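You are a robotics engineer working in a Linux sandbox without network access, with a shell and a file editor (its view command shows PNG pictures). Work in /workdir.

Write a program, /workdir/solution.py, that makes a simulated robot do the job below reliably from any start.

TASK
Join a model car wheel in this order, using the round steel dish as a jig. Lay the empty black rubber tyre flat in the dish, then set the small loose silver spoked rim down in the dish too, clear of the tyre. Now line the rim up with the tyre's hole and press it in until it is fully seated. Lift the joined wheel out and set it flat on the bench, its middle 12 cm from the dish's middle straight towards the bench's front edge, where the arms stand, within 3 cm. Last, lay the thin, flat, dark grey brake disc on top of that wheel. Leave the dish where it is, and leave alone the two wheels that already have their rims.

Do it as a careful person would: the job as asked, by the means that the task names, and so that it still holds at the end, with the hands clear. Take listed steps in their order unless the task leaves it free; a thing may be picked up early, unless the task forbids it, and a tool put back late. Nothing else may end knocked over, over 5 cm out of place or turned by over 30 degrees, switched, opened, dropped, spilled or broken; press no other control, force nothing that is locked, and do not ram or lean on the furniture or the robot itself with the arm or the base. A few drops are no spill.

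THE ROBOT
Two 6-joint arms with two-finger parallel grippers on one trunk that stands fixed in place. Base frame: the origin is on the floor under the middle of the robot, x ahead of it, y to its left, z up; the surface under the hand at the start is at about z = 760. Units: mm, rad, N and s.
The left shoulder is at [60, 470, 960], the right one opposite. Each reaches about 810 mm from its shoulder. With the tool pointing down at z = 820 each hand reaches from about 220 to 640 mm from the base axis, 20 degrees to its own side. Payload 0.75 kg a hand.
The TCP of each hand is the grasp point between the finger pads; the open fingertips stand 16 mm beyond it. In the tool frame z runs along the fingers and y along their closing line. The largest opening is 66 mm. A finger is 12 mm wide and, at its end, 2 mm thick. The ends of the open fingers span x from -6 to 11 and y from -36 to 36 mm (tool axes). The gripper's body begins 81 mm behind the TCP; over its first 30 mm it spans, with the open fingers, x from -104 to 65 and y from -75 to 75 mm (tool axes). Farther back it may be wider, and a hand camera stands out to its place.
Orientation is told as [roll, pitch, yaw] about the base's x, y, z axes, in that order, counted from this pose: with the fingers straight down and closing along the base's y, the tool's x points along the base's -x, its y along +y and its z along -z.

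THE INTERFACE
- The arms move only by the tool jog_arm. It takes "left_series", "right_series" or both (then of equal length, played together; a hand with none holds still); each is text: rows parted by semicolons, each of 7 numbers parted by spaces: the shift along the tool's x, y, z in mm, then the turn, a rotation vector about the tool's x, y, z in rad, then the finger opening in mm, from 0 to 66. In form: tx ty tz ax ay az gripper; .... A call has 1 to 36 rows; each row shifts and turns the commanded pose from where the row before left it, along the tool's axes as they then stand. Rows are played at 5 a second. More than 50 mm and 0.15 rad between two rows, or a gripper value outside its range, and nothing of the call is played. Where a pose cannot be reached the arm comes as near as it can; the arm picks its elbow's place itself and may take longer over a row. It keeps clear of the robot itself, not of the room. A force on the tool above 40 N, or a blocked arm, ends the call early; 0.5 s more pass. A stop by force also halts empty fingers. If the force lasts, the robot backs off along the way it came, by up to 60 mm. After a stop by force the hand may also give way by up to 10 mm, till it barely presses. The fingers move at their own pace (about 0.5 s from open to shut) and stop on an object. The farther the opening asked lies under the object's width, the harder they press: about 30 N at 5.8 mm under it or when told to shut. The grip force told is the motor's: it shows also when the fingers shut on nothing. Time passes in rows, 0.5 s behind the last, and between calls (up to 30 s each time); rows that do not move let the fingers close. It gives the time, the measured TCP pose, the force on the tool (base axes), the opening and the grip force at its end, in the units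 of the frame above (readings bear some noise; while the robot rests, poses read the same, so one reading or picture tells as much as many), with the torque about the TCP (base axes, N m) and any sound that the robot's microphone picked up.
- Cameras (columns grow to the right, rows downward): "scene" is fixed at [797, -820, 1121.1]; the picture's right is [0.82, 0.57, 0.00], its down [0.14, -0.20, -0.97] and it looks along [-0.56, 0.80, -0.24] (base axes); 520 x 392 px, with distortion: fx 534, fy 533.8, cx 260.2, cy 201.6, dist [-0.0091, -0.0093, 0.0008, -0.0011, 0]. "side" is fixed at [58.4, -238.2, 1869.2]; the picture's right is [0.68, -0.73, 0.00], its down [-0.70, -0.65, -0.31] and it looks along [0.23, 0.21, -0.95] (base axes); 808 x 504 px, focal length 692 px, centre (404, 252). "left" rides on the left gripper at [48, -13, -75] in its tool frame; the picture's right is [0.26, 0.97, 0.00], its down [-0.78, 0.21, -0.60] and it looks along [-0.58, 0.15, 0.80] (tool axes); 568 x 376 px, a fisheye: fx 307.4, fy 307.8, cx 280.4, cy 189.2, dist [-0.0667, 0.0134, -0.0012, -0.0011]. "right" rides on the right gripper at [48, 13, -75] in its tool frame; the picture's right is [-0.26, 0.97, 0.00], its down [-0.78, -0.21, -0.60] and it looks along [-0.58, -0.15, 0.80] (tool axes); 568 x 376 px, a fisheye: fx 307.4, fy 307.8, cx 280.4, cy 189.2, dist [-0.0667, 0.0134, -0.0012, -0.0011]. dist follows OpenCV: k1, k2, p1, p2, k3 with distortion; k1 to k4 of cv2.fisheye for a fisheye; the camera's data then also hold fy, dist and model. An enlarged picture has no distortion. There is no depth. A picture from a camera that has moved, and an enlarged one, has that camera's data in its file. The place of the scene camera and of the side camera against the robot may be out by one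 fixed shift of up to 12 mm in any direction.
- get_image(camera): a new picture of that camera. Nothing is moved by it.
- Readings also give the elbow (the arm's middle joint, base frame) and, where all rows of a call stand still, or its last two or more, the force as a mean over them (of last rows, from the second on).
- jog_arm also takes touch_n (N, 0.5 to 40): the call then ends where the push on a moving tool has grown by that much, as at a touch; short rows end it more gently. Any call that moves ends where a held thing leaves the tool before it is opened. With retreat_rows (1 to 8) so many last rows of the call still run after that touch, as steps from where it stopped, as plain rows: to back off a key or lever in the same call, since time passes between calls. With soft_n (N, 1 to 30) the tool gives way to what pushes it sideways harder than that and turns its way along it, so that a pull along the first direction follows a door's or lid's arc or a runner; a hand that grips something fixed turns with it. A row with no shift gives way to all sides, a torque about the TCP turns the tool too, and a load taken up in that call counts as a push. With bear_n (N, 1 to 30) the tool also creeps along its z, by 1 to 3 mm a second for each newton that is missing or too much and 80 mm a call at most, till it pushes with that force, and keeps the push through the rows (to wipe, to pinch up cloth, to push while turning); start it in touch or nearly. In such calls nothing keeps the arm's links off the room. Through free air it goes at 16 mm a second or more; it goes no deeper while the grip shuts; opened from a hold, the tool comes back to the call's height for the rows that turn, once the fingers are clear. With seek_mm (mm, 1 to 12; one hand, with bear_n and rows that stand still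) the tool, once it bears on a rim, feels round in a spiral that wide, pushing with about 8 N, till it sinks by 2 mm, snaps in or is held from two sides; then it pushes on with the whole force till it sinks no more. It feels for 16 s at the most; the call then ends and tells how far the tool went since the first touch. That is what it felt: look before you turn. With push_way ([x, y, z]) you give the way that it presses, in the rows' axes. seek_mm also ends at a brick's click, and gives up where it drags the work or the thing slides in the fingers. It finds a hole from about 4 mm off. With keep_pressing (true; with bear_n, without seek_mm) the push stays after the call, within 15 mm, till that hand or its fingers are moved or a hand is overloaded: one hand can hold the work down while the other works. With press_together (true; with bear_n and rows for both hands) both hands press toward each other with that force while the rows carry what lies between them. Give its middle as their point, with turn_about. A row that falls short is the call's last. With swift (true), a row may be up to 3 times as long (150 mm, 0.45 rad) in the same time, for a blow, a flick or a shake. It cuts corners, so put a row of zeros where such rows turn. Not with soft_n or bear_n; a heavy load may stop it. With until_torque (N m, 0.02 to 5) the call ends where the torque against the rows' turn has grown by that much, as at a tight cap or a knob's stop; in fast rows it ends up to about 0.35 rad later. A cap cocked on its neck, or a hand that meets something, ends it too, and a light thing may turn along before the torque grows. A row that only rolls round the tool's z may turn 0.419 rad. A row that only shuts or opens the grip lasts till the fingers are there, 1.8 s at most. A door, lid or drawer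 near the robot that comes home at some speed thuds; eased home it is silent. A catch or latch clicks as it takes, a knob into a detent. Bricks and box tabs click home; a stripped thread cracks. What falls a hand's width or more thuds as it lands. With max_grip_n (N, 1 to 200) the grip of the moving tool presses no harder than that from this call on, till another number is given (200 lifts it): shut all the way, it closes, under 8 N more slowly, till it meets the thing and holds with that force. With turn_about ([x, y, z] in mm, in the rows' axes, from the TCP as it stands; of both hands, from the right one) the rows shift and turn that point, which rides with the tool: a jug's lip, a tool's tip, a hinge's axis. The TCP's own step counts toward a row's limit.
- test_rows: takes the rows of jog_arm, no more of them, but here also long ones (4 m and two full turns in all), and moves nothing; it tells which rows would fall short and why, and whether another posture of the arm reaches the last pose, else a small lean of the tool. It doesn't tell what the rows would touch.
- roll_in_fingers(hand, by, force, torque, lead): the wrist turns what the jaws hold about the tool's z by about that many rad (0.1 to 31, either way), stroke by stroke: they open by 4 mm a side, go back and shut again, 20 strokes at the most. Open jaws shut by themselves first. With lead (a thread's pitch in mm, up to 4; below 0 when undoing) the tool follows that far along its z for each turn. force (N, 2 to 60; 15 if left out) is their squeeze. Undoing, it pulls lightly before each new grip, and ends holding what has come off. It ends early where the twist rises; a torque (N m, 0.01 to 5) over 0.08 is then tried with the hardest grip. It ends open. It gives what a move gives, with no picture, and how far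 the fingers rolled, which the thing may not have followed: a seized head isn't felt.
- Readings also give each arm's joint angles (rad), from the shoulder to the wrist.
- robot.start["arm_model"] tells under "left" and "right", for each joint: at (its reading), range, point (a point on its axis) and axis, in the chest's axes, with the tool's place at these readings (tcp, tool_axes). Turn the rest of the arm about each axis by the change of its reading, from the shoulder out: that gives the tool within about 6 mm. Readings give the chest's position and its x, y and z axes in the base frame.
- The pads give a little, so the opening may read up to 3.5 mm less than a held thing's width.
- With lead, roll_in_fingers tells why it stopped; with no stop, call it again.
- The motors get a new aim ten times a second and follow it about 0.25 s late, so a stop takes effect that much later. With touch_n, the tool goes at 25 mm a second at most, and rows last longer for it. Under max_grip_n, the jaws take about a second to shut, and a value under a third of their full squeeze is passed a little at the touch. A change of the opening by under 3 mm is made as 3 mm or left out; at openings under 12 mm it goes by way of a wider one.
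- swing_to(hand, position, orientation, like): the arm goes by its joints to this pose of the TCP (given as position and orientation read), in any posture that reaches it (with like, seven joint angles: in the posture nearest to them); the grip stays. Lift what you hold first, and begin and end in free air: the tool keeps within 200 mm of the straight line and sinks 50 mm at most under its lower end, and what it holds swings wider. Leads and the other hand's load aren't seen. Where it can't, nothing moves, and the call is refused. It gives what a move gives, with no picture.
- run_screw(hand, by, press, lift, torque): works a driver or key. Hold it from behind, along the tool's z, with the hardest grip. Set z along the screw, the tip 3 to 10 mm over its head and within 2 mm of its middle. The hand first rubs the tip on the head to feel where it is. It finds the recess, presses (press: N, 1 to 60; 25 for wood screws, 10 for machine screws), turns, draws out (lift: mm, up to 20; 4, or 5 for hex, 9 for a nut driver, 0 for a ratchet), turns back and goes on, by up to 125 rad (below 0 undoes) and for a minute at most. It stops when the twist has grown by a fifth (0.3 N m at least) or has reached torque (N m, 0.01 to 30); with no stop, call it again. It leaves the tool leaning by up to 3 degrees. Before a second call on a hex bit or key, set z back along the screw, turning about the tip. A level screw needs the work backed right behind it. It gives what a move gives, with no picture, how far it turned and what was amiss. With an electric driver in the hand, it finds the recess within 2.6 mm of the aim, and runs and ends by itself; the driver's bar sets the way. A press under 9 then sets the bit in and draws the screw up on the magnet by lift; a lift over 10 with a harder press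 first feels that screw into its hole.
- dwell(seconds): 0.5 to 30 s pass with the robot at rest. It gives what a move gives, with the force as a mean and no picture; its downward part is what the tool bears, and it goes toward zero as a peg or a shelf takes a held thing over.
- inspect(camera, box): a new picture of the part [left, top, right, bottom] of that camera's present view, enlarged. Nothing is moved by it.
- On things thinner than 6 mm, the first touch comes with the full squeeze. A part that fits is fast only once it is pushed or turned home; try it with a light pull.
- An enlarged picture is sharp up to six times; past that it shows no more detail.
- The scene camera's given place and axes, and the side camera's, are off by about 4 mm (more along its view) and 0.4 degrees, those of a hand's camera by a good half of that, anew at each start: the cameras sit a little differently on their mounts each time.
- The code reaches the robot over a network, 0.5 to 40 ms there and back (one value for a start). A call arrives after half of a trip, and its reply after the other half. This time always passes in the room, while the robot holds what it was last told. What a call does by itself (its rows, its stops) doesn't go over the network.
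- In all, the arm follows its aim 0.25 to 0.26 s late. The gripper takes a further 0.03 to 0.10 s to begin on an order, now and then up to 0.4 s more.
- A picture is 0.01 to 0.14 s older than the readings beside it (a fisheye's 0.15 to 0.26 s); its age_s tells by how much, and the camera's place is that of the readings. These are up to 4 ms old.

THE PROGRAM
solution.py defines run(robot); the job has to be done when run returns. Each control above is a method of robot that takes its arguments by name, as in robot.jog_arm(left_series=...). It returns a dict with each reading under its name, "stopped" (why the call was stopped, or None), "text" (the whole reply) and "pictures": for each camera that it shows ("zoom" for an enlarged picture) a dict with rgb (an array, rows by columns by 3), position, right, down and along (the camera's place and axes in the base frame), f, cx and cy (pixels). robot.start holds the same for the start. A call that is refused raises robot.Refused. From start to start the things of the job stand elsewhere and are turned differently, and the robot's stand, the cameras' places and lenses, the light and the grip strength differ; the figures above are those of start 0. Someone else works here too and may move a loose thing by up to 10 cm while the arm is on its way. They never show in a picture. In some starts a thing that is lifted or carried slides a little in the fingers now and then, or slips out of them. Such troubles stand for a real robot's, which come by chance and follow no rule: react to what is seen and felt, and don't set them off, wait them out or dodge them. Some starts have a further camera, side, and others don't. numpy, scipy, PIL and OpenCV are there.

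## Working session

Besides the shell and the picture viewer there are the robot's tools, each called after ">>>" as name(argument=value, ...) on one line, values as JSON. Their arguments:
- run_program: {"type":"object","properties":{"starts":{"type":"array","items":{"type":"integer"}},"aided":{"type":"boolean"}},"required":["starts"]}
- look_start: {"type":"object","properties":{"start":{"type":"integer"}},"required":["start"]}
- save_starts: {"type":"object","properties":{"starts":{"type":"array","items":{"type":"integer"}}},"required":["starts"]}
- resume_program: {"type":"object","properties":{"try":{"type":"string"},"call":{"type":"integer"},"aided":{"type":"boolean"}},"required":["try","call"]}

Start 0 reads:
time: 0.0
left_position: [323.8, 144.3, 1016.3]
left_orientation: [0.009, 0.007, -0.002]
left_force: [0.5, 0.7, 0.3]
left_ft_torque: [0.05, 0.0, -0.02]
left_grip_width: 66.1
left_finger_force: 0.1
left_joint angles: [0.89, 0.215, 0.0, 1.436, 0.0, 1.501, 0.888]
left_elbow: [136.9, 375.1, 1240.0]
right_position: [387.7, -155.6, 948.0]
right_orientation: [-0.01, 0.01, 0.002]
right_force: [0.8, 0.6, -0.1]
right_ft_torque: [-0.07, 0.01, -0.01]
right_grip_width: 66.1
right_finger_force: 0.0
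right_joint angles: [0.764, 0.375, 0.0, 1.429, 0.0, 1.351, 0.763]
right_elbow: [179.0, -356.1, 1216.9]
chest position: [0.0, 0.2, 960.0]
chest axes: [[1.0, -0.0002, 0.0], [0.0002, 1.0, 0.0], [0.0, 0.0, 1.0]]
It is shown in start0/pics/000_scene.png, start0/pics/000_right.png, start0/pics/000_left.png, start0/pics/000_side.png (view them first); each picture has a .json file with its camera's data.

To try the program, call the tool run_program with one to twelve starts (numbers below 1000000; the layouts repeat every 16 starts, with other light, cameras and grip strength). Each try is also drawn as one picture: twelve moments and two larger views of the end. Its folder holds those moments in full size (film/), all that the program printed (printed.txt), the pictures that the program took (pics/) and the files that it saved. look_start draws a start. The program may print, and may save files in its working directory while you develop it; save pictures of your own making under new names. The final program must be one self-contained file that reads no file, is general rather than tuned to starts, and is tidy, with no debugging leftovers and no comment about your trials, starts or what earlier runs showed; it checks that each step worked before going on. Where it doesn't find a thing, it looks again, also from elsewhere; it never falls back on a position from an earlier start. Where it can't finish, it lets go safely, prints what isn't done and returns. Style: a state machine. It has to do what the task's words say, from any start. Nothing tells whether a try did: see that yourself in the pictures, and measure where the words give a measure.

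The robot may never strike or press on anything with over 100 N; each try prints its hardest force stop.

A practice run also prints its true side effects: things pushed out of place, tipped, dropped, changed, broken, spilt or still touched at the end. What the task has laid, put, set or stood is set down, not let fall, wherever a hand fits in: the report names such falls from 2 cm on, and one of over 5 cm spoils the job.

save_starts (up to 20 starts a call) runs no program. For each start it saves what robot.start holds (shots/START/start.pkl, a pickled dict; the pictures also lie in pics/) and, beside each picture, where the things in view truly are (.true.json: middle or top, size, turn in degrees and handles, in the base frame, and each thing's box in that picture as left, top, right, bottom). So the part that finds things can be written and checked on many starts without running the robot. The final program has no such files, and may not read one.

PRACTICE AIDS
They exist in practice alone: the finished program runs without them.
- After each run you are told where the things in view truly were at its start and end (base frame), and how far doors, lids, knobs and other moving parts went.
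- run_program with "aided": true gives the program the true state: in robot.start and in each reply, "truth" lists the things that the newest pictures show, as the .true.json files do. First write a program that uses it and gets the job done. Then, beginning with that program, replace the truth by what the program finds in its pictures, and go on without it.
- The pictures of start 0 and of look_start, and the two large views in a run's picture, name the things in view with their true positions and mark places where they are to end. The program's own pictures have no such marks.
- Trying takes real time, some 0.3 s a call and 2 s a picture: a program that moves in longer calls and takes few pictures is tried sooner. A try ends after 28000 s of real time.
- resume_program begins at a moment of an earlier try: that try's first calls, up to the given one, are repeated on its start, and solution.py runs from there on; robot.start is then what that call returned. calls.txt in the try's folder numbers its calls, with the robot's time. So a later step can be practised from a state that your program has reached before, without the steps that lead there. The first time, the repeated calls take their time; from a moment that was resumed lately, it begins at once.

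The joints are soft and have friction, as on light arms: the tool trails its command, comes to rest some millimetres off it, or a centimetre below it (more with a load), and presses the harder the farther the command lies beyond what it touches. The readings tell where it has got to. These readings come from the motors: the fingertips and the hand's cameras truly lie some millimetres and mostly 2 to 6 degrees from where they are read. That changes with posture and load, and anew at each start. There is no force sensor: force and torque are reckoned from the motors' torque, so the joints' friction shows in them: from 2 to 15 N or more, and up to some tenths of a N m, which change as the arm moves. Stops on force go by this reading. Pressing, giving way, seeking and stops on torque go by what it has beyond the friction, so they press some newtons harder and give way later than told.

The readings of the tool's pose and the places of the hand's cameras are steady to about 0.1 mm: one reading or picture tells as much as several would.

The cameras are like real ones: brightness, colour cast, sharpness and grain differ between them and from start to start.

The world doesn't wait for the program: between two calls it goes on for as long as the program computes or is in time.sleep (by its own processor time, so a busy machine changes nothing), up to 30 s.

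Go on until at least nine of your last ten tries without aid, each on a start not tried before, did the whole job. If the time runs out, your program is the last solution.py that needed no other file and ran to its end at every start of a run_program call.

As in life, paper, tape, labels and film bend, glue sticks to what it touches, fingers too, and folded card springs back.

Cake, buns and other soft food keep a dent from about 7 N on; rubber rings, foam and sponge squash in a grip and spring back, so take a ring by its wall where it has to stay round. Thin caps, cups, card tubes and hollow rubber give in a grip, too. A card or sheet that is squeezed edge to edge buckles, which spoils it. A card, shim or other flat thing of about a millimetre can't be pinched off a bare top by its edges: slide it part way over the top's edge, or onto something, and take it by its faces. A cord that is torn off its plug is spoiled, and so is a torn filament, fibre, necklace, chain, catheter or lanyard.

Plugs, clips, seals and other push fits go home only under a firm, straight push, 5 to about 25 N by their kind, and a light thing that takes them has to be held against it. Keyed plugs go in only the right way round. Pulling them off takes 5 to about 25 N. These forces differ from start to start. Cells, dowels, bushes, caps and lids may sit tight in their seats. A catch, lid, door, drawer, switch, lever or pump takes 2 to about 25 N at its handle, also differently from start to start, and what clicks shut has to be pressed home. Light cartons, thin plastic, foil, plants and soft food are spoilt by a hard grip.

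```bash
cd /workdir; ls -laR . | head -50; cat start0/pics/*.json; nproc; free -g; python3 -c "import cv2, scipy, numpy; print(cv2.__version__, scipy.__version__, numpy.__version__)"; python3 --version
```

```text
.:
total 16
drwxr-xr-x  4 agent agent 4096 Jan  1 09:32 .
drwxr-xr-x 22 root  root  4096 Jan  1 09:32 ..
drwxr-xr-x  2 agent agent 4096 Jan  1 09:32 pics
drwxr-xr-x  3 agent agent 4096 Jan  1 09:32 start0

./pics:
total 8
drwxr-xr-x 2 agent agent 4096 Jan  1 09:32 .
drwxr-xr-x 4 agent agent 4096 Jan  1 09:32 ..

./start0:
total 12
drwxr-xr-x 3 agent agent 4096 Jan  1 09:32 .
drwxr-xr-x 4 agent agent 4096 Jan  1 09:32 ..
drwxr-xr-x 2 agent agent 4096 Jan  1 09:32 pics

./start0/pics:
total 1524
drwxr-xr-x 2 agent agent   4096 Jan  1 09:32 .
drwxr-xr-x 3 agent agent   4096 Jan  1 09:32 ..
-rw-r--r-- 1 agent agent    274 Jan  1  1970 000_left.json
-rw-r--r-- 1 agent agent 298980 Jan  1  1970 000_left.png
-rw-r--r-- 1 agent agent    276 Jan  1  1970 000_right.json
-rw-r--r-- 1 agent agent 331107 Jan  1  1970 000_right.png
-rw-r--r-- 1 agent agent    276 Jan  1  1970 000_scene.json
-rw-r--r-- 1 agent agent 303709 Jan  1  1970 000_scene.png
-rw-r--r-- 1 agent agent    196 Jan  1  1970 000_side.json
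-rw-r--r-- 1 agent agent 594309 Jan  1  1970 000_side.png
{"position": [276.0, 131.1, 1091.4], "right": [-0.2545, 0.9671, 0.0092], "down": [0.7801, 0.1996, 0.5929], "along": [0.5714, 0.1581, -0.8053], "f": 307.4, "cx": 280.4, "cy": 189.2, "fy": 307.8, "dist": [-0.0667, 0.0134, -0.0012, -0.0011], "model": "fisheye", "age_s": 0.228}{"position": [340.9, -141.9, 1023.2], "right": [0.2553, 0.9668, -0.0129], "down": [0.7817, -0.1985, 0.5913], "along": [0.5691, -0.161, -0.8064], "f": 307.4, "cx": 280.4, "cy": 189.2, "fy": 307.8, "dist": [-0.0667, 0.0134, -0.0012, -0.0011], "model": "fisheye", "age_s": 0.215}{"position": [797.0, -820.0, 1121.1], "right": [0.8194, 0.5732, 0.0], "down": [0.1369, -0.1956, -0.9711], "along": [-0.5566, 0.7957, -0.2388], "f": 534.0, "cx": 260.2, "cy": 201.6, "fy": 533.8, "dist": [-0.0091, -0.0093, 0.0008, -0.0011, 0], "model": "radial", "age_s": 0.083}{"position": [58.4, -238.2, 1869.2], "right": [0.6794, -0.7338, 0.0], "down": [-0.6973, -0.6456, -0.3114], "along": [0.2285, 0.2116, -0.9503], "f": 692.4, "cx": 404.0, "cy": 252.0, "age_s": 0.111}2
               total        used        free      shared  buff/cache   available
Mem:               3           0           3           0           0           3
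Swap:              0           0           0
4.12.0 1.16.1 2.3.5
Python 3.13.15
```

View /workdir/start0/pics/000_scene.png

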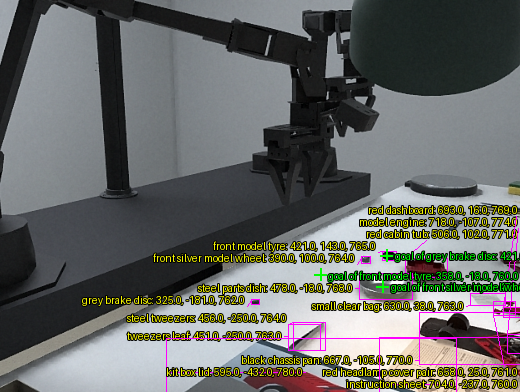

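View /workdir/start0/pics/000_right.png

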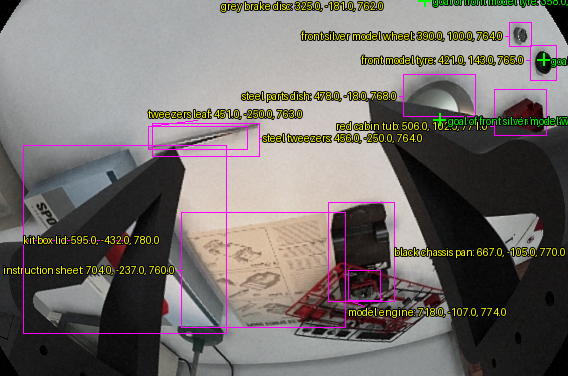

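View /workdir/start0/pics/000_left.png

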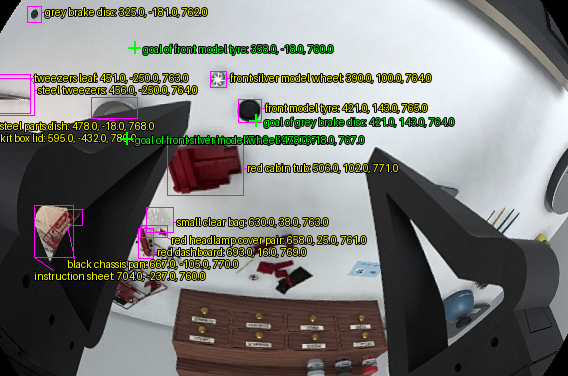

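View /workdir/start0/pics/000_side.png

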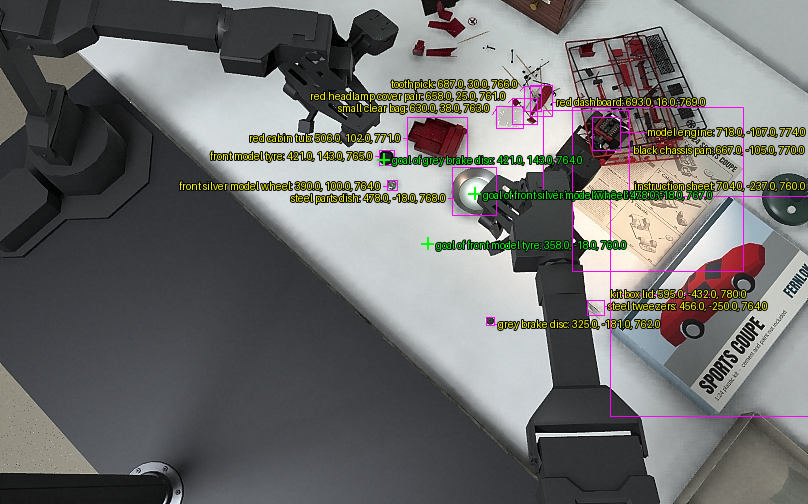

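>>> save_starts(starts=[0,1,2,3,4,5,6,7,8,9,10,11,12,13,14,15])

```text
shots/0: start.pkl, pics/000_scene.true.json, pics/000_right.true.json, pics/000_left.true.json, pics/000_side.true.json
shots/1: start.pkl, pics/000_scene.true.json, pics/000_right.true.json, pics/000_left.true.json, pics/000_side.true.json
shots/2: start.pkl, pics/000_scene.true.json, pics/000_right.true.json, pics/000_left.true.json, pics/000_side.true.json
shots/3: start.pkl, pics/000_scene.true.json, pics/000_right.true.json, pics/000_left.true.json, pics/000_side.true.json
shots/4: start.pkl, pics/000_scene.true.json, pics/000_right.true.json, pics/000_left.true.json, pics/000_side.true.json
shots/5: start.pkl, pics/000_scene.true.json, pics/000_right.true.json, pics/000_left.true.json, pics/000_side.true.json
shots/6: start.pkl, pics/000_scene.true.json, pics/000_right.true.json, pics/000_left.true.json, pics/000_side.true.json
shots/7: start.pkl, pics/000_scene.true.json, pics/000_right.true.json, pics/000_left.true.json, pics/000_side.true.json
shots/8: start.pkl, pics/000_scene.true.json, pics/000_right.true.json, pics/000_left.true.json, pics/000_side.true.json
shots/9: start.pkl, pics/000_scene.true.json, pics/000_right.true.json, pics/000_left.true.json, pics/000_side.true.json
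shots/10: start.pkl, pics/000_scene.true.json, pics/000_right.true.json, pics/000_left.true.json, pics/000_side.true.json
shots/11: start.pkl, pics/000_scene.true.json, pics/000_right.true.json, pics/000_left.true.json, pics/000_side.true.json
shots/12: start.pkl, pics/000_scene.true.json, pics/000_right.true.json, pics/000_left.true.json, pics/000_side.true.json
shots/13: start.pkl, pics/000_scene.true.json, pics/000_right.true.json, pics/000_left.true.json, pics/000_side.true.json
shots/14: start.pkl, pics/000_scene.true.json, pics/000_right.true.json, pics/000_left.true.json, pics/000_side.true.json
shots/15: start.pkl, pics/000_scene.true.json, pics/000_right.true.json, pics/000_left.true.json, pics/000_side.true.json
```

```bash
cd /workdir; ls shots/0 shots/0/pics; cat shots/0/pics/000_side.true.json; echo; python3 -c "
import pickle
d=pickle.load(open('shots/0/start.pkl','rb'))
for k,v in d.items():
    if k=='pictures':
        for c,p in v.items(): print(c,{a:(b if a!='rgb' else b.shape) for a,b in p.items()})
    else: print(k,':',v)
"
```

```text
shots/0:
pics
start.pkl

shots/0/pics:
000_left.json
000_left.png
000_left.true.json
000_right.json
000_right.png
000_right.true.json
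000_scene.json
000_scene.png
000_scene.true.json
000_side.json
000_side.png
000_side.true.json
{"time_s": 0.0, "things": [{"name": "front model tyre", "centre": [421.0, 143.0, 765.0], "size": [26.0, 25.0, 10.0], "yaw": 175.0, "tilt": 0, "foot_top_z": [760.0, 770.0], "box": [379, 150, 394, 165]}, {"name": "steel parts dish", "centre": [478.0, -18.0, 768.0], "size": [88.0, 84.0, 17.0], "yaw": -90.0, "tilt": 0, "foot_top_z": [760.0, 777.0], "box": [452, 167, 496, 215]}, {"name": "front silver model wheel", "centre": [390.0, 100.0, 764.0], "size": [15.0, 15.0, 8.0], "yaw": -90.0, "tilt": 0, "foot_top_z": [760.0, 768.0], "box": [387, 180, 397, 190]}, {"name": "bench front strip", "top": [315.0, 50.0, 760.0], "size": [1100.0, 230.0], "yaw": -90.0}, {"name": "grey brake disc", "centre": [325.0, -181.0, 762.0], "size": [13.0, 13.0, 3.0], "yaw": 89.0, "tilt": 0, "foot_top_z": [760.0, 763.0], "box": [486, 317, 494, 325]}, {"name": "steel tweezers", "centre": [456.0, -250.0, 764.0], "size": [120.0, 6.0, 8.0], "yaw": -90.0, "tilt": 0, "foot_top_z": [760.0, 768.0], "box": [587, 300, 604, 315]}, {"name": "tweezers leaf", "centre": [451.0, -250.0, 763.0], "moves": "turns", "axis": [0.0, 0.0, 1.0], "pivot": [454.0, -202.0, 763.0], "now": -0.0, "shut_open": [0.0, 4.0]}, {"name": "red cabin tub", "centre": [506.0, 102.0, 771.0], "size": [95.0, 70.0, 21.0], "yaw": -70.0, "tilt": 0, "foot_top_z": [760.0, 781.0], "box": [407, 117, 467, 161]}, {"name": "black chassis pan", "centre": [667.0, -105.0, 770.0], "size": [80.0, 189.0, 21.0], "yaw": -90.0, "tilt": 0, "foot_top_z": [760.0, 781.0], "box": [543, 110, 629, 194]}, {"name": "small clear bag", "centre": [630.0, 38.0, 763.0], "corners": [[660.0, 29.0, 764.0], [636.0, 69.0, 764.0], [600.0, 47.0, 764.0], [624.0, 7.0, 764.0]], "top_z": 766.0, "box":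 [496, 106, 523, 128]}, {"name": "red headlamp cover pair", "centre": [658.0, 25.0, 761.0], "size": [59.0, 15.0, 3.0], "yaw": -99.0, "tilt": 0, "foot_top_z": [760.0, 763.0], "box": [512, 98, 537, 124]}, {"name": "instruction sheet", "centre": [704.0, -237.0, 760.0], "corners": [[832.0, -329.0, 760.0], [833.0, -147.0, 760.0], [576.0, -146.0, 760.0], [575.0, -328.0, 760.0]], "top_z": 761.0, "own_corners": [[576.0, -146.0, 760.0], [575.0, -328.0, 760.0], [832.0, -329.0, 760.0], [833.0, -147.0, 760.0]], "lies_open": 1.0, "box": [572, 107, 743, 271]}, {"name": "kit box lid", "centre": [595.0, -432.0, 780.0], "size": [304.0, 194.0, 40.0], "yaw": 0.0, "tilt": 0, "foot_top_z": [760.0, 800.0], "box": [610, 196, 808, 416]}, {"name": "model engine", "centre": [718.0, -107.0, 774.0], "size": [39.0, 47.0, 25.0], "yaw": -90.0, "tilt": 0, "foot_top_z": [762.0, 787.0], "box": [592, 117, 620, 150]}, {"name": "toothpick", "centre": [687.0, 30.0, 766.0], "size": [62.0, 2.0, 2.0], "yaw": -171.0, "tilt": 9, "foot_top_z": [761.0, 771.0], "box": [524, 86, 541, 111]}, {"name": "red dashboard", "centre": [693.0, 16.0, 769.0], "size": [67.0, 19.0, 10.0], "yaw": -169.0, "tilt": 10, "foot_top_z": [760.0, 777.0], "box": [530, 85, 552, 116]}]}
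stopped : None
text : time: 0.0
left_position: [323.8, 144.3, 1016.3]
left_orientation: [0.009, 0.007, -0.002]
left_force: [0.5, 0.7, 0.3]
left_ft_torque: [0.05, 0.0, -0.02]
left_grip_width: 66.1
left_finger_force: 0.1
left_joint angles: [0.89, 0.215, 0.0, 1.436, 0.0, 1.501, 0.888]
left_elbow: [136.9, 375.1, 1240.0]
right_position: [387.7, -155.6, 948.0]
right_orientation: [-0.01, 0.01, 0.002]
right_force: [0.8, 0.6, -0.1]
right_ft_torque: [-0.07, 0.01, -0.01]
right_grip_width: 66.1
right_finger_force: 0.0
right_joint angles: [0.764, 0.375, 0.0, 1.429, 0.0, 1.351, 0.763]
right_elbow: [179.0, -356.1, 1216.9]
chest position: [0.0, 0.2, 960.0]
chest axes: [[1.0, -0.0002, 0.0], [0.0002, 1.0, 0.0], [0.0, 0.0, 1.0]]
time : 0.0
left_position : [323.8, 144.3, 1016.3]
left_orientation : [0.009, 0.007, -0.002]
left_force : [0.5, 0.7, 0.3]
left_ft_torque : [0.05, 0.0, -0.02]
left_grip_width : 66.1
left_finger_force : 0.1
left_joint angles : [0.89, 0.215, 0.0, 1.436, 0.0, 1.501, 0.888]
left_elbow : [136.9, 375.1, 1240.0]
right_position : [387.7, -155.6, 948.0]
right_orientation : [-0.01, 0.01, 0.002]
right_force : [0.8, 0.6, -0.1]
right_ft_torque : [-0.07, 0.01, -0.01]
right_grip_width : 66.1
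right_finger_force : 0.0
right_joint angles : [0.764, 0.375, 0.0, 1.429, 0.0, 1.351, 0.763]
right_elbow : [179.0, -356.1, 1216.9]
chest position : [0.0, 0.2, 960.0]
chest axes : [[1.0, -0.0002, 0.0], [0.0002, 1.0, 0.0], [0.0, 0.0, 1.0]]
scene {'position': array([ 797. , -820. , 1121.1]), 'right': array([0.8194, 0.5732, 0.    ]), 'down': array([ 0.1369, -0.1956, -0.9711]), 'along': array([-0.5566,  0.7957, -0.2388]), 'f': 534.0, 'cx': 260.2, 'cy': 201.6, 'fy': 533.8, 'dist': array([-0.0091, -0.0093,  0.0008, -0.0011,  0.    ]), 'model': 'radial', 'age_s': 0.083, 'rgb': (392, 520, 3)}
right {'position': array([ 340.9, -141.9, 1023.2]), 'right': array([ 0.2553,  0.9668, -0.0129]), 'down': array([ 0.7817, -0.1985,  0.5913]), 'along': array([ 0.5691, -0.161 , -0.8064]), 'f': 307.4, 'cx': 280.4, 'cy': 189.2, 'fy': 307.8, 'dist': array([-0.0667,  0.0134, -0.0012, -0.0011]), 'model': 'fisheye', 'age_s': 0.215, 'rgb': (376, 568, 3)}
left {'position': array([ 276. ,  131.1, 1091.4]), 'right': array([-0.2545,  0.9671,  0.0092]), 'down': array([0.7801, 0.1996, 0.5929]), 'along': array([ 0.5714,  0.1581, -0.8053]), 'f': 307.4, 'cx': 280.4, 'cy': 189.2, 'fy': 307.8, 'dist': array([-0.0667,  0.0134, -0.0012, -0.0011]), 'model': 'fisheye', 'age_s': 0.228, 'rgb': (376, 568, 3)}
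side {'position': array([  58.4, -238.2, 1869.2]), 'right': array([ 0.6794, -0.7338,  0.    ]), 'down': array([-0.6973, -0.6456, -0.3114]), 'along': array([ 0.2285,  0.2116, -0.9503]), 'f': 692.4, 'cx': 404.0, 'cy': 252.0, 'age_s': 0.111, 'rgb': (504, 808, 3)}
arm_model : {'left': {'at': [0.88994, 0.21555, 0.0, 1.43658, 0.00052, 1.50098, 0.88837], 'range': [[-3.05433, 3.05433], [-1.81514, 1.22173], [0.0, 0.0], [0.03491, 3.10669], [-3.05433, 3.05433], [-1.8326, 2.19911], [-3.05433, 3.05433]], 'point': [[60.0, 470.0, -48.0], [60.0, 470.0, 0.0], [60.0, 470.0, 0.0], [137.0, 374.9, 280.3], [262.5, 220.0, 264.1], [325.2, 142.6, 255.9], [324.4, 143.5, 151.2]], 'axis': [[0.0, 0.0, -1.0], [0.7771, 0.6294, 0.0], [0.0, 0.0, 0.0], [0.7771, 0.6294, 0.0], [-0.6274, 0.7745, 0.0813], [0.777, 0.6295, -0.0006], [0.0077, -0.0086, 0.9999]], 'slides': [False, False, False, False, False, False, False], 'tcp': [323.7, 144.3, 56.2], 'tool_axes': [[-1.0, 0.0008, 0.0069], [0.0008, 1.0, 0.0086], [-0.0069, 0.0086, -0.9999]]}, 'right': {'at': [0.7648, 0.37525, 0.0, 1.43012, 0.00035, 1.35054, 0.76271], 'range': [[-3.05433, 3.05433], [-1.81514, 1.22173], [0.0, 0.0], [0.03491, 3.10669], [-3.05433, 3.05433], [-1.8326, 2.19911], [-3.05433, 3.05433]], 'point': [[60.0, -470.0, -48.1], [60.0, -470.0, 0.0], [60.0, -470.0, 0.0], [179.3, -355.5, 257.3], [319.7, -220.8, 210.8], [389.8, -153.5, 187.5], [388.7, -154.5, 82.8]], 'axis': [[0.0, 0.0, 1.0], [-0.6924, 0.7215, 0.0], [0.0, 0.0, 0.0], [-0.6924, 0.7215, 0.0], [0.7017, 0.6734, -0.2325], [-0.6923, 0.7216, 0.0003], [-0.0106, -0.0097, -0.9999]], 'slides': [False, False, False, False, False, False, False], 'tcp': [387.8, -155.4, -12.2], 'tool_axes': [[-1.0, -0.0011, 0.0098], [-0.0012, 1.0, -0.0097], [-0.0098, -0.0097, -0.9999]]}}
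```

```bash
cd /workdir; python3 -c "
import json,glob,pickle
for s in range(16):
    T={}
    for f in glob.glob(f'shots/{s}/pics/*.true.json'):
        for t in json.load(open(f))['things']:
            T[t['name']]=t
    d=pickle.load(open(f'shots/{s}/start.pkl','rb'))
    print('=====',s, d['left_position'], d['right_position'], d['chest position'], d['chest axes'][0], [k for k in ('scene','side') if k in d], d['scene']['position'], d['side']['position'] if 'side' in d else None)
    for n,t in T.items():
        if any(w in n for w in ['tyre','wheel','dish','disc','strip','tub','tweezers']): print('   ',n,t.get('centre',t.get('top')),t.get('size'),t.get('yaw'),t.get('tilt'),t.get('foot_top_z'))
    print('    others', [(n,t.get('centre')) for n,t in T.items() if not any(w in n for w in ['tyre','wheel','dish','disc','strip','tub','tweezers'])])
"
```

```text
Traceback (most recent call last):
  File "<string>", line 9, in <module>
    print('=====',s, d['left_position'], d['right_position'], d['chest position'], d['chest axes'][0], [k for k in ('scene','side') if k in d], d['scene']['position'], d['side']['position'] if 'side' in d else None)
                                                                                                                                                ~^^^^^^^^^
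KeyError: 'scene'
```

```bash
cd /workdir; python3 -c "
import json,glob,pickle
for s in range(16):
    T={}
    for f in glob.glob(f'shots/{s}/pics/*.true.json'):
        for t in json.load(open(f))['things']:
            T[t['name']]=t
    d=pickle.load(open(f'shots/{s}/start.pkl','rb'))
    p=d['pictures']
    print('=====',s, d['left_position'], d['right_position'], d['chest position'], d['chest axes'][0], list(p), p['scene']['position'], p['side']['position'] if 'side' in p else None)
    for n,t in T.items():
        if any(w in n for w in ['tyre','wheel','dish','disc','strip','tub','tweezers']): print('   ',n,t.get('centre',t.get('top')),t.get('size'),t.get('yaw'),t.get('tilt'),t.get('foot_top_z'))
    print('    others', [(n,t.get('centre')) for n,t in T.items() if not any(w in n for w in ['tyre','wheel','dish','disc','strip','tub','tweezers'])])
"
```

```text
===== 0 [323.8, 144.3, 1016.3] [387.7, -155.6, 948.0] [0.0, 0.2, 960.0] [1.0, -0.0002, 0.0] ['scene', 'right', 'left', 'side'] [ 797.  -820.  1121.1] [  58.4 -238.2 1869.2]
    front model tyre [421.0, 143.0, 765.0] [26.0, 25.0, 10.0] 175.0 0 [760.0, 770.0]
    steel parts dish [478.0, -18.0, 768.0] [88.0, 84.0, 17.0] -90.0 0 [760.0, 777.0]
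    front silver model wheel [390.0, 100.0, 764.0] [15.0, 15.0, 8.0] -90.0 0 [760.0, 768.0]
    bench front strip [315.0, 50.0, 760.0] [1100.0, 230.0] -90.0 None None
    grey brake disc [325.0, -181.0, 762.0] [13.0, 13.0, 3.0] 89.0 0 [760.0, 763.0]
    steel tweezers [456.0, -250.0, 764.0] [120.0, 6.0, 8.0] -90.0 0 [760.0, 768.0]
    tweezers leaf [451.0, -250.0, 763.0] None None None None
    red cabin tub [506.0, 102.0, 771.0] [95.0, 70.0, 21.0] -70.0 0 [760.0, 781.0]
    others [('black chassis pan', [667.0, -105.0, 770.0]), ('small clear bag', [630.0, 38.0, 763.0]), ('red headlamp cover pair', [658.0, 25.0, 761.0]), ('instruction sheet', [704.0, -237.0, 760.0]), ('kit box lid', [595.0, -432.0, 780.0]), ('model engine', [718.0, -107.0, 774.0]), ('toothpick', [687.0, 30.0, 766.0]), ('red dashboard', [693.0, 16.0, 769.0])]
===== 1 [400.5, 118.3, 948.4] [356.0, -218.3, 992.0] [-0.0, 0.1, 960.0] [1.0, -0.0002, 0.0] ['scene', 'right', 'left', 'side'] [ 289.5 -964.6 1076.9] [ 134.8    3.1 1931.9]
    front model tyre [284.0, 70.0, 765.0] [26.0, 25.0, 10.0] -80.0 0 [760.0, 770.0]
    steel parts dish [490.0, -72.0, 768.0] [88.0, 84.0, 17.0] -90.0 0 [760.0, 777.0]
    front silver model wheel [390.0, 100.0, 764.0] [15.0, 15.0, 8.0] -90.0 0 [760.0, 768.0]
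    bench front strip [315.0, 50.0, 760.0] [1100.0, 230.0] -90.0 None None
    grey brake disc [436.0, -157.0, 762.0] [13.0, 13.0, 3.0] 32.0 0 [760.0, 763.0]
    red cabin tub [506.0, 102.0, 771.0] [95.0, 70.0, 21.0] -70.0 0 [760.0, 781.0]
    tweezers leaf [451.0, -250.0, 763.0] None None None None
    steel tweezers [456.0, -250.0, 764.0] [120.0, 6.0, 8.0] -90.0 0 [760.0, 768.0]
    others [('small clear bag', [630.0, 38.0, 763.0]), ('red car seat', [625.0, 251.0, 771.0]), ('left-hand red intake duct', [647.0, 215.0, 765.0]), ('red headlamp cover pair', [658.0, 25.0, 761.0]), ('toothpick', [698.0, 86.0, 761.0]), ('red dashboard', [693.0, 16.0, 769.0]), ('right-hand red intake duct', [691.0, 251.0, 766.0])]
===== 2 [342.2, 90.1, 1004.0] [443.6, -264.0, 972.1] [-0.1, 0.0, 960.1] [1.0, 0.0, 0.0] ['scene', 'right', 'left', 'side'] [  45.5 -853.9 1304.1] [-153.9   47.3 2202.6]
    front model tyre [378.0, -34.0, 765.0] [26.0, 25.0, 10.0] -149.0 0 [760.0, 770.0]
    steel parts dish [486.0, -30.0, 768.0] [88.0, 84.0, 17.0] -90.0 0 [760.0, 777.0]
    front silver model wheel [390.0, 100.0, 764.0] [15.0, 15.0, 8.0] -90.0 0 [760.0, 768.0]
    bench front strip [315.0, 50.0, 760.0] [1100.0, 230.0] -90.0 None None
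    grey brake disc [386.0, -180.0, 762.0] [13.0, 13.0, 3.0] 62.0 0 [760.0, 763.0]
    tweezers leaf [452.0, -250.0, 763.0] None None None None
    steel tweezers [456.0, -250.0, 764.0] [120.0, 6.0, 8.0] -90.0 0 [760.0, 768.0]
    red cabin tub [506.0, 103.0, 771.0] [95.0, 70.0, 21.0] -70.0 0 [760.0, 781.0]
    others [('kit box lid', [595.0, -432.0, 780.0]), ('instruction sheet', [704.0, -237.0, 760.0]), ('black chassis pan', [667.0, -105.0, 770.0]), ('model engine', [718.0, -107.0, 774.0]), ('small clear bag', [630.0, 38.0, 763.0]), ('red car seat', [625.0, 251.0, 771.0]), ('silver exhaust silencer', [753.0, -116.0, 766.0]), ('red headlamp cover pair', [658.0, 26.0, 761.0])]
===== 3 [390.7, 148.3, 954.8] [317.4, -157.1, 1027.9] [-0.0, -0.0, 960.2] [1.0, 0.0, 0.0] ['scene', 'right', 'left', 'side'] [ 260.8 1016.6 1242.1] [ 415.  -170.7 2265.5]
    front model tyre [397.0, 60.0, 765.0] [26.0, 25.0, 10.0] -180.0 0 [760.0, 770.0]
    steel parts dish [482.0, -41.0, 768.0] [88.0, 84.0, 17.0] -90.0 0 [760.0, 777.0]
    front silver model wheel [390.0, 100.0, 764.0] [15.0, 15.0, 8.0] -90.0 0 [760.0, 768.0]
    bench front strip [315.0, 50.0, 760.0] [1100.0, 230.0] -90.0 None None
    grey brake disc [346.0, -178.0, 762.0] [13.0, 13.0, 3.0] -23.0 0 [760.0, 763.0]
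    red cabin tub [506.0, 103.0, 771.0] [95.0, 70.0, 21.0] -70.0 0 [760.0, 781.0]
    steel tweezers [456.0, -250.0, 764.0] [120.0, 6.0, 8.0] -90.0 0 [760.0, 768.0]
    tweezers leaf [452.0, -250.0, 763.0] None None None None
    others [('red car seat', [625.0, 251.0, 771.0]), ('small clear bag', [630.0, 38.0, 763.0]), ('left-hand red intake duct', [647.0, 215.0, 765.0]), ('red headlamp cover pair', [658.0, 26.0, 761.0]), ('grey sanding stick', [465.0, 450.0, 762.0]), ('toothpick', [687.0, 30.0, 766.0]), ('right-hand red intake duct', [691.0, 251.0, 766.0])]
===== 4 [341.4, 94.2, 982.1] [390.8, -147.7, 963.1] [0.1, -0.2, 960.1] [1.0, 0.0, 0.0] ['scene', 'right', 'left', 'side'] [ 477.1 -915.1 1206.2] [ -95.2   80.8 1855.9]
    front model tyre [352.0, 19.0, 765.0] [26.0, 25.0, 10.0] -127.0 0 [760.0, 770.0]
    steel parts dish [473.0, -11.0, 768.0] [88.0, 84.0, 17.0] -90.0 0 [760.0, 777.0]
    front silver model wheel [390.0, 100.0, 764.0] [15.0, 15.0, 8.0] -90.0 0 [760.0, 768.0]
    bench front strip [315.0, 50.0, 760.0] [1100.0, 230.0] -90.0 None None
    grey brake disc [347.0, -200.0, 762.0] [13.0, 13.0, 3.0] 117.0 0 [760.0, 763.0]
    steel tweezers [456.0, -250.0, 764.0] [120.0, 6.0, 8.0] -90.0 0 [760.0, 768.0]
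    tweezers leaf [452.0, -250.0, 763.0] None None None None
    red cabin tub [506.0, 103.0, 771.0] [95.0, 70.0, 21.0] -70.0 0 [760.0, 781.0]
    others [('black chassis pan', [667.0, -105.0, 770.0]), ('small clear bag', [630.0, 38.0, 763.0]), ('red headlamp cover pair', [658.0, 26.0, 761.0]), ('red car seat', [625.0, 251.0, 771.0]), ('instruction sheet', [704.0, -237.0, 760.0]), ('model engine', [718.0, -107.0, 774.0]), ('kit box lid', [595.0, -432.0, 780.0]), ('left-hand red intake duct', [647.0, 215.0, 765.0])]
===== 5 [376.2, 182.9, 1000.8] [346.8, -70.1, 1010.8] [-0.0, 0.1, 960.1] [1.0, 0.0, 0.0] ['scene', 'right', 'left', 'side'] [ 469.  -809.5 1228. ] [  17.2  198.9 1892.8]
    front model tyre [352.0, 95.0, 765.0] [26.0, 25.0, 10.0] 88.0 0 [760.0, 770.0]
    steel parts dish [475.0, 29.0, 768.0] [88.0, 84.0, 17.0] -90.0 0 [760.0, 777.0]
    front silver model wheel [390.0, 200.0, 764.0] [15.0, 15.0, 8.0] -90.0 0 [760.0, 768.0]
    bench front strip [315.0, 150.0, 760.0] [1100.0, 230.0] -90.0 None None
    grey brake disc [411.0, -92.0, 762.0] [13.0, 13.0, 3.0] -162.0 0 [760.0, 763.0]
    red cabin tub [506.0, 203.0, 771.0] [95.0, 70.0, 21.0] -70.0 0 [760.0, 781.0]
    steel tweezers [456.0, -150.0, 764.0] [120.0, 6.0, 8.0] -90.0 0 [760.0, 768.0]
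    tweezers leaf [452.0, -150.0, 763.0] None None None None
    others [('small clear bag', [630.0, 138.0, 763.0]), ('red car seat', [625.0, 351.0, 771.0]), ('red headlamp cover pair', [658.0, 126.0, 761.0]), ('left-hand red intake duct', [647.0, 315.0, 765.0]), ('toothpick', [698.0, 186.0, 761.0]), ('red dashboard', [693.0, 116.0, 769.0]), ('black chassis pan', [667.0, -5.0, 770.0]), ('black rear subframe', [727.0, 141.0, 762.0])]
===== 6 [384.6, 164.9, 967.1] [346.7, -234.7, 1034.8] [0.0, -0.0, 960.0] [1.0, -0.0002, 0.0] ['scene', 'right', 'left', 'side'] [ 425.5 -949.6 1102.4] [ -69.2  134.4 1873.4]
    front model tyre [363.0, 20.0, 765.0] [26.0, 25.0, 10.0] -63.0 0 [760.0, 770.0]
    steel parts dish [483.0, -64.0, 768.0] [88.0, 84.0, 17.0] -90.0 0 [760.0, 777.0]
    front silver model wheel [390.0, 100.0, 764.0] [15.0, 15.0, 8.0] -90.0 0 [760.0, 768.0]
    bench front strip [315.0, 50.0, 760.0] [1100.0, 230.0] -90.0 None None
    grey brake disc [304.0, -171.0, 762.0] [13.0, 13.0, 3.0] -132.0 0 [760.0, 763.0]
    red cabin tub [506.0, 102.0, 771.0] [95.0, 70.0, 21.0] -70.0 0 [760.0, 781.0]
    tweezers leaf [451.0, -250.0, 763.0] None None None None
    steel tweezers [456.0, -250.0, 764.0] [120.0, 6.0, 8.0] -90.0 0 [760.0, 768.0]
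    others [('red car seat', [625.0, 251.0, 771.0]), ('left-hand red intake duct', [647.0, 215.0, 765.0]), ('small clear bag', [630.0, 38.0, 763.0]), ('grey sanding stick', [465.0, 450.0, 762.0]), ('red headlamp cover pair', [658.0, 25.0, 761.0]), ('right-hand red intake duct', [691.0, 251.0, 766.0]), ('toothpick', [687.0, 30.0, 766.0])]
===== 7 [341.8, 94.0, 1031.1] [373.4, -187.3, 949.4] [-0.1, -0.1, 960.0] [1.0, -0.0002, 0.0] ['scene', 'right', 'left', 'side'] [ 714.3 -864.8 1120.5] [ 630.8  271.5 1859.8]
    front model tyre [348.0, 143.0, 765.0] [26.0, 25.0, 10.0] -136.0 0 [760.0, 770.0]
    steel parts dish [476.0, -78.0, 768.0] [88.0, 84.0, 17.0] -90.0 0 [760.0, 777.0]
    front silver model wheel [390.0, 100.0, 764.0] [15.0, 15.0, 8.0] -90.0 0 [760.0, 768.0]
    bench front strip [315.0, 50.0, 760.0] [1100.0, 230.0] -90.0 None None
    grey brake disc [386.0, -187.0, 762.0] [13.0, 13.0, 3.0] -76.0 0 [760.0, 763.0]
    steel tweezers [456.0, -250.0, 764.0] [120.0, 6.0, 8.0] -90.0 0 [760.0, 768.0]
    tweezers leaf [451.0, -250.0, 763.0] None None None None
    red cabin tub [506.0, 102.0, 771.0] [95.0, 70.0, 21.0] -70.0 0 [760.0, 781.0]
    others [('black chassis pan', [667.0, -105.0, 770.0]), ('kit box lid', [595.0, -432.0, 780.0]), ('instruction sheet', [704.0, -237.0, 760.0]), ('small clear bag', [630.0, 38.0, 763.0]), ('model engine', [718.0, -107.0, 774.0]), ('red headlamp cover pair', [658.0, 25.0, 761.0]), ('red car seat', [625.0, 251.0, 771.0]), ('toothpick', [687.0, 30.0, 766.0])]
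===== 8 [386.6, 158.0, 951.3] [330.7, -127.0, 1047.4] [0.1, 0.0, 960.0] [1.0, -0.0002, 0.0] ['scene', 'right', 'left', 'side'] [ 666.5 -815.3 1190.2] [  50.6   -7.5 2262.6]
    front model tyre [342.0, 35.0, 765.0] [26.0, 25.0, 10.0] -12.0 0 [760.0, 770.0]
    steel parts dish [465.0, 24.0, 768.0] [88.0, 84.0, 17.0] -90.0 0 [760.0, 777.0]
    front silver model wheel [390.0, 150.0, 764.0] [15.0, 15.0, 8.0] -90.0 0 [760.0, 768.0]
    bench front strip [315.0, 100.0, 760.0] [1100.0, 230.0] -90.0 None None
    grey brake disc [367.0, -185.0, 762.0] [13.0, 13.0, 3.0] 113.0 0 [760.0, 763.0]
    red cabin tub [506.0, 152.0, 771.0] [95.0, 70.0, 21.0] -70.0 0 [760.0, 781.0]
    steel tweezers [456.0, -200.0, 764.0] [120.0, 6.0, 8.0] -90.0 0 [760.0, 768.0]
    tweezers leaf [451.0, -200.0, 763.0] None None None None
    others [('small clear bag', [630.0, 88.0, 763.0]), ('red car seat', [625.0, 301.0, 771.0]), ('left-hand red intake duct', [647.0, 265.0, 765.0]), ('red headlamp cover pair', [658.0, 75.0, 761.0]), ('toothpick', [698.0, 136.0, 761.0]), ('red dashboard', [693.0, 66.0, 769.0]), ('black rear subframe', [727.0, 91.0, 762.0])]
===== 9 [371.2, 192.7, 1028.2] [283.7, -57.0, 927.1] [-0.2, -0.1, 959.9] [1.0, -0.0002, 0.0] ['scene', 'right', 'left', 'side'] [ 752.  -734.2 1152.1] [ -37.7  166.9 1889.3]
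    front model tyre [378.0, 44.0, 765.0] [26.0, 25.0, 10.0] 159.0 0 [760.0, 770.0]
    steel parts dish [484.0, 23.0, 768.0] [88.0, 84.0, 17.0] -90.0 0 [760.0, 777.0]
    front silver model wheel [390.0, 200.0, 764.0] [15.0, 15.0, 8.0] -90.0 0 [760.0, 768.0]
    bench front strip [315.0, 150.0, 760.0] [1100.0, 230.0] -90.0 None None
    grey brake disc [296.0, -30.0, 762.0] [13.0, 13.0, 3.0] -162.0 0 [760.0, 763.0]
    steel tweezers [456.0, -150.0, 764.0] [120.0, 6.0, 8.0] -90.0 0 [760.0, 768.0]
    tweezers leaf [451.0, -150.0, 763.0] None None None None
    red cabin tub [506.0, 202.0, 771.0] [95.0, 70.0, 21.0] -70.0 0 [760.0, 781.0]
    others [('small clear bag', [630.0, 138.0, 763.0]), ('red car seat', [625.0, 351.0, 771.0]), ('red headlamp cover pair', [658.0, 125.0, 761.0]), ('left-hand red intake duct', [647.0, 315.0, 765.0]), ('black chassis pan', [667.0, -5.0, 770.0]), ('toothpick', [687.0, 130.0, 766.0]), ('red dashboard', [693.0, 116.0, 769.0]), ('kit box lid', [595.0, -332.0, 780.0])]
===== 10 [372.2, 190.9, 970.4] [340.8, -93.7, 927.1] [0.1, 0.1, 960.0] [1.0, -0.0002, 0.0] ['scene', 'right', 'left', 'side'] [ 786.6 -702.8 1190.3] [ 454.8  -82.5 1902.1]
    front model tyre [306.0, 134.0, 765.0] [26.0, 25.0, 10.0] -36.0 0 [760.0, 770.0]
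    steel parts dish [466.0, 49.0, 768.0] [88.0, 84.0, 17.0] -90.0 0 [760.0, 777.0]
    front silver model wheel [390.0, 200.0, 764.0] [15.0, 15.0, 8.0] -90.0 0 [760.0, 768.0]
    bench front strip [315.0, 150.0, 760.0] [1100.0, 230.0] -90.0 None None
    grey brake disc [399.0, -153.0, 762.0] [13.0, 13.0, 3.0] 67.0 0 [760.0, 763.0]
    tweezers leaf [451.0, -150.0, 763.0] None None None None
    steel tweezers [456.0, -150.0, 764.0] [120.0, 6.0, 8.0] -90.0 0 [760.0, 768.0]
    red cabin tub [506.0, 202.0, 771.0] [95.0, 70.0, 21.0] -70.0 0 [760.0, 781.0]
    others [('small clear bag', [630.0, 138.0, 763.0]), ('red headlamp cover pair', [658.0, 125.0, 761.0]), ('red car seat', [625.0, 351.0, 771.0]), ('black chassis pan', [667.0, -5.0, 770.0]), ('left-hand red intake duct', [647.0, 315.0, 765.0]), ('kit box lid', [595.0, -332.0, 780.0]), ('toothpick', [698.0, 186.0, 761.0])]
===== 11 [323.2, 146.1, 1047.8] [316.8, -158.4, 1045.9] [-0.0, -0.1, 959.9] [1.0, -0.0002, 0.0] ['scene', 'right', 'left', 'side'] [ 967.  -679.1 1136.9] [ 397.4  -19.6 1934.1]
    front model tyre [418.0, -16.0, 765.0] [26.0, 25.0, 10.0] 4.0 0 [760.0, 770.0]
    steel parts dish [538.0, -13.0, 768.0] [88.0, 84.0, 17.0] -90.0 0 [760.0, 777.0]
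    front silver model wheel [440.0, 150.0, 764.0] [15.0, 15.0, 8.0] -90.0 0 [760.0, 768.0]
    bench front strip [365.0, 100.0, 760.0] [1100.0, 230.0] -90.0 None None
    grey brake disc [342.0, -112.0, 762.0] [13.0, 13.0, 3.0] -14.0 0 [760.0, 763.0]
    tweezers leaf [501.0, -200.0, 763.0] None None None None
    steel tweezers [506.0, -200.0, 764.0] [120.0, 6.0, 8.0] -90.0 0 [760.0, 768.0]
    red cabin tub [556.0, 152.0, 771.0] [95.0, 70.0, 21.0] -70.0 0 [760.0, 781.0]
    others []
===== 12 [325.1, 141.0, 1050.1] [384.3, -165.0, 960.4] [-0.0, -0.1, 960.1] [1.0, -0.0002, 0.0] ['scene', 'right', 'left', 'side'] [ 658.9  962.8 1211.8] [ 274.7  -82.6 1928.7]
    front model tyre [351.0, 3.0, 765.0] [26.0, 25.0, 10.0] 110.0 0 [760.0, 770.0]
    steel parts dish [489.0, -39.0, 768.0] [88.0, 84.0, 17.0] -90.0 0 [760.0, 777.0]
    front silver model wheel [390.0, 100.0, 764.0] [15.0, 15.0, 8.0] -90.0 0 [760.0, 768.0]
    bench front strip [315.0, 50.0, 760.0] [1100.0, 230.0] -90.0 None None
    grey brake disc [334.0, -204.0, 762.0] [13.0, 13.0, 3.0] 90.0 0 [760.0, 763.0]
    steel tweezers [456.0, -250.0, 764.0] [120.0, 6.0, 8.0] -90.0 0 [760.0, 768.0]
    tweezers leaf [451.0, -250.0, 763.0] None None None None
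    red cabin tub [506.0, 102.0, 771.0] [95.0, 70.0, 21.0] -70.0 0 [760.0, 781.0]
    others [('black chassis pan', [667.0, -105.0, 770.0]), ('small clear bag', [630.0, 38.0, 763.0]), ('kit box lid', [595.0, -432.0, 780.0]), ('instruction sheet', [704.0, -237.0, 760.0]), ('red headlamp cover pair', [658.0, 25.0, 761.0]), ('model engine', [718.0, -107.0, 774.0]), ('toothpick', [687.0, 30.0, 766.0]), ('red dashboard', [693.0, 16.0, 769.0])]
===== 13 [355.0, 221.1, 1011.5] [335.5, -114.3, 1051.3] [0.0, 0.0, 960.1] [1.0, -0.0002, 0.0] ['scene', 'right', 'left', 'side'] [  395.4 -1153.9  1463.9] [ 694.3  151.5 1862.8]
    front model tyre [359.0, -5.0, 765.0] [26.0, 25.0, 10.0] -35.0 0 [760.0, 770.0]
    steel parts dish [481.0, -21.0, 768.0] [88.0, 84.0, 17.0] -90.0 0 [760.0, 777.0]
    front silver model wheel [390.0, 150.0, 764.0] [15.0, 15.0, 8.0] -90.0 0 [760.0, 768.0]
    bench front strip [315.0, 100.0, 760.0] [1100.0, 230.0] -90.0 None None
    grey brake disc [380.0, 35.0, 762.0] [13.0, 13.0, 3.0] 164.0 0 [760.0, 763.0]
    red cabin tub [506.0, 152.0, 771.0] [95.0, 70.0, 21.0] -70.0 0 [760.0, 781.0]
    steel tweezers [456.0, -200.0, 764.0] [120.0, 6.0, 8.0] -90.0 0 [760.0, 768.0]
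    tweezers leaf [451.0, -200.0, 763.0] None None None None
    others [('red car seat', [625.0, 301.0, 771.0]), ('left-hand red intake duct', [647.0, 265.0, 765.0]), ('small clear bag', [630.0, 88.0, 763.0]), ('grey sanding stick', [465.0, 500.0, 762.0]), ('red headlamp cover pair', [658.0, 75.0, 761.0]), ('right-hand red intake duct', [691.0, 301.0, 766.0]), ('black chassis pan', [667.0, -55.0, 770.0]), ('red roof panel', [706.0, 285.0, 761.0])]
===== 14 [345.0, 81.3, 1038.0] [430.4, -273.6, 1001.7] [-0.1, 0.1, 960.1] [1.0, -0.0002, 0.0] ['scene', 'right', 'left', 'side'] [ 864.2 -780.6 1125.7] [ 582.3  -41.8 1896.1]
    front model tyre [379.0, -73.0, 765.0] [26.0, 25.0, 10.0] 150.0 0 [760.0, 770.0]
    steel parts dish [470.0, -60.0, 768.0] [88.0, 84.0, 17.0] -90.0 0 [760.0, 777.0]
    front silver model wheel [390.0, 100.0, 764.0] [15.0, 15.0, 8.0] -90.0 0 [760.0, 768.0]
    bench front strip [315.0, 50.0, 760.0] [1100.0, 230.0] -90.0 None None
    grey brake disc [429.0, -231.0, 762.0] [13.0, 13.0, 3.0] 13.0 0 [760.0, 763.0]
    tweezers leaf [451.0, -250.0, 763.0] None None None None
    steel tweezers [456.0, -250.0, 764.0] [120.0, 6.0, 8.0] -90.0 0 [760.0, 768.0]
    red cabin tub [506.0, 102.0, 771.0] [95.0, 70.0, 21.0] -70.0 0 [760.0, 781.0]
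    others [('kit box lid', [595.0, -432.0, 780.0]), ('instruction sheet', [704.0, -237.0, 760.0]), ('black chassis pan', [667.0, -105.0, 770.0]), ('small clear bag', [630.0, 38.0, 763.0]), ('model engine', [718.0, -107.0, 774.0]), ('red headlamp cover pair', [658.0, 25.0, 761.0]), ('red car seat', [625.0, 251.0, 771.0]), ('silver exhaust silencer', [753.0, -116.0, 766.0])]
===== 15 [463.7, 304.9, 964.1] [348.2, -63.9, 1012.8] [-0.1, 0.0, 959.9] [1.0, -0.0002, 0.0] ['scene', 'right', 'left', 'side'] [ 221.6 1466.9 1282.9] [ -15.9  122.9 1880.9]
    front model tyre [394.0, 119.0, 765.0] [26.0, 25.0, 10.0] -143.0 0 [760.0, 770.0]
    steel parts dish [487.0, 33.0, 768.0] [88.0, 84.0, 17.0] -90.0 0 [760.0, 777.0]
    front silver model wheel [390.0, 200.0, 764.0] [15.0, 15.0, 8.0] -90.0 0 [760.0, 768.0]
    bench front strip [315.0, 150.0, 760.0] [1100.0, 230.0] -90.0 None None
    grey brake disc [368.0, -89.0, 762.0] [13.0, 13.0, 3.0] -88.0 0 [760.0, 763.0]
    red cabin tub [506.0, 202.0, 771.0] [95.0, 70.0, 21.0] -70.0 0 [760.0, 781.0]
    steel tweezers [456.0, -150.0, 764.0] [120.0, 6.0, 8.0] -90.0 0 [760.0, 768.0]
    tweezers leaf [451.0, -150.0, 763.0] None None None None
    others [('red car seat', [712.0, 368.0, 776.0]), ('left-hand red intake duct', [647.0, 315.0, 765.0]), ('right-hand red intake duct', [691.0, 351.0, 766.0]), ('small clear bag', [630.0, 138.0, 763.0]), ('red roof panel', [706.0, 335.0, 761.0]), ('grey sanding stick', [465.0, 550.0, 762.0]), ('toothpick', [713.0, 295.0, 761.0])]
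```

```bash
cd /workdir; mkdir -p v; python3 -c "
import cv2,numpy as np
ims=[cv2.imread(f'shots/{s}/pics/000_side.png') for s in (1,3,8,11)]
ims=[cv2.resize(i,(808,504)) for i in ims]
cv2.imwrite('v/a.png',np.vstack([np.hstack(ims[:2]),np.hstack(ims[2:])]))
ims=[cv2.imread(f'shots/{s}/pics/000_{c}.png') for s in (0,1,3) for c in ('left','right')]
cv2.imwrite('v/b.png',np.vstack([np.hstack(ims[i:i+2]) for i in (0,2,4)]))
"
```

```text
(no output)
```

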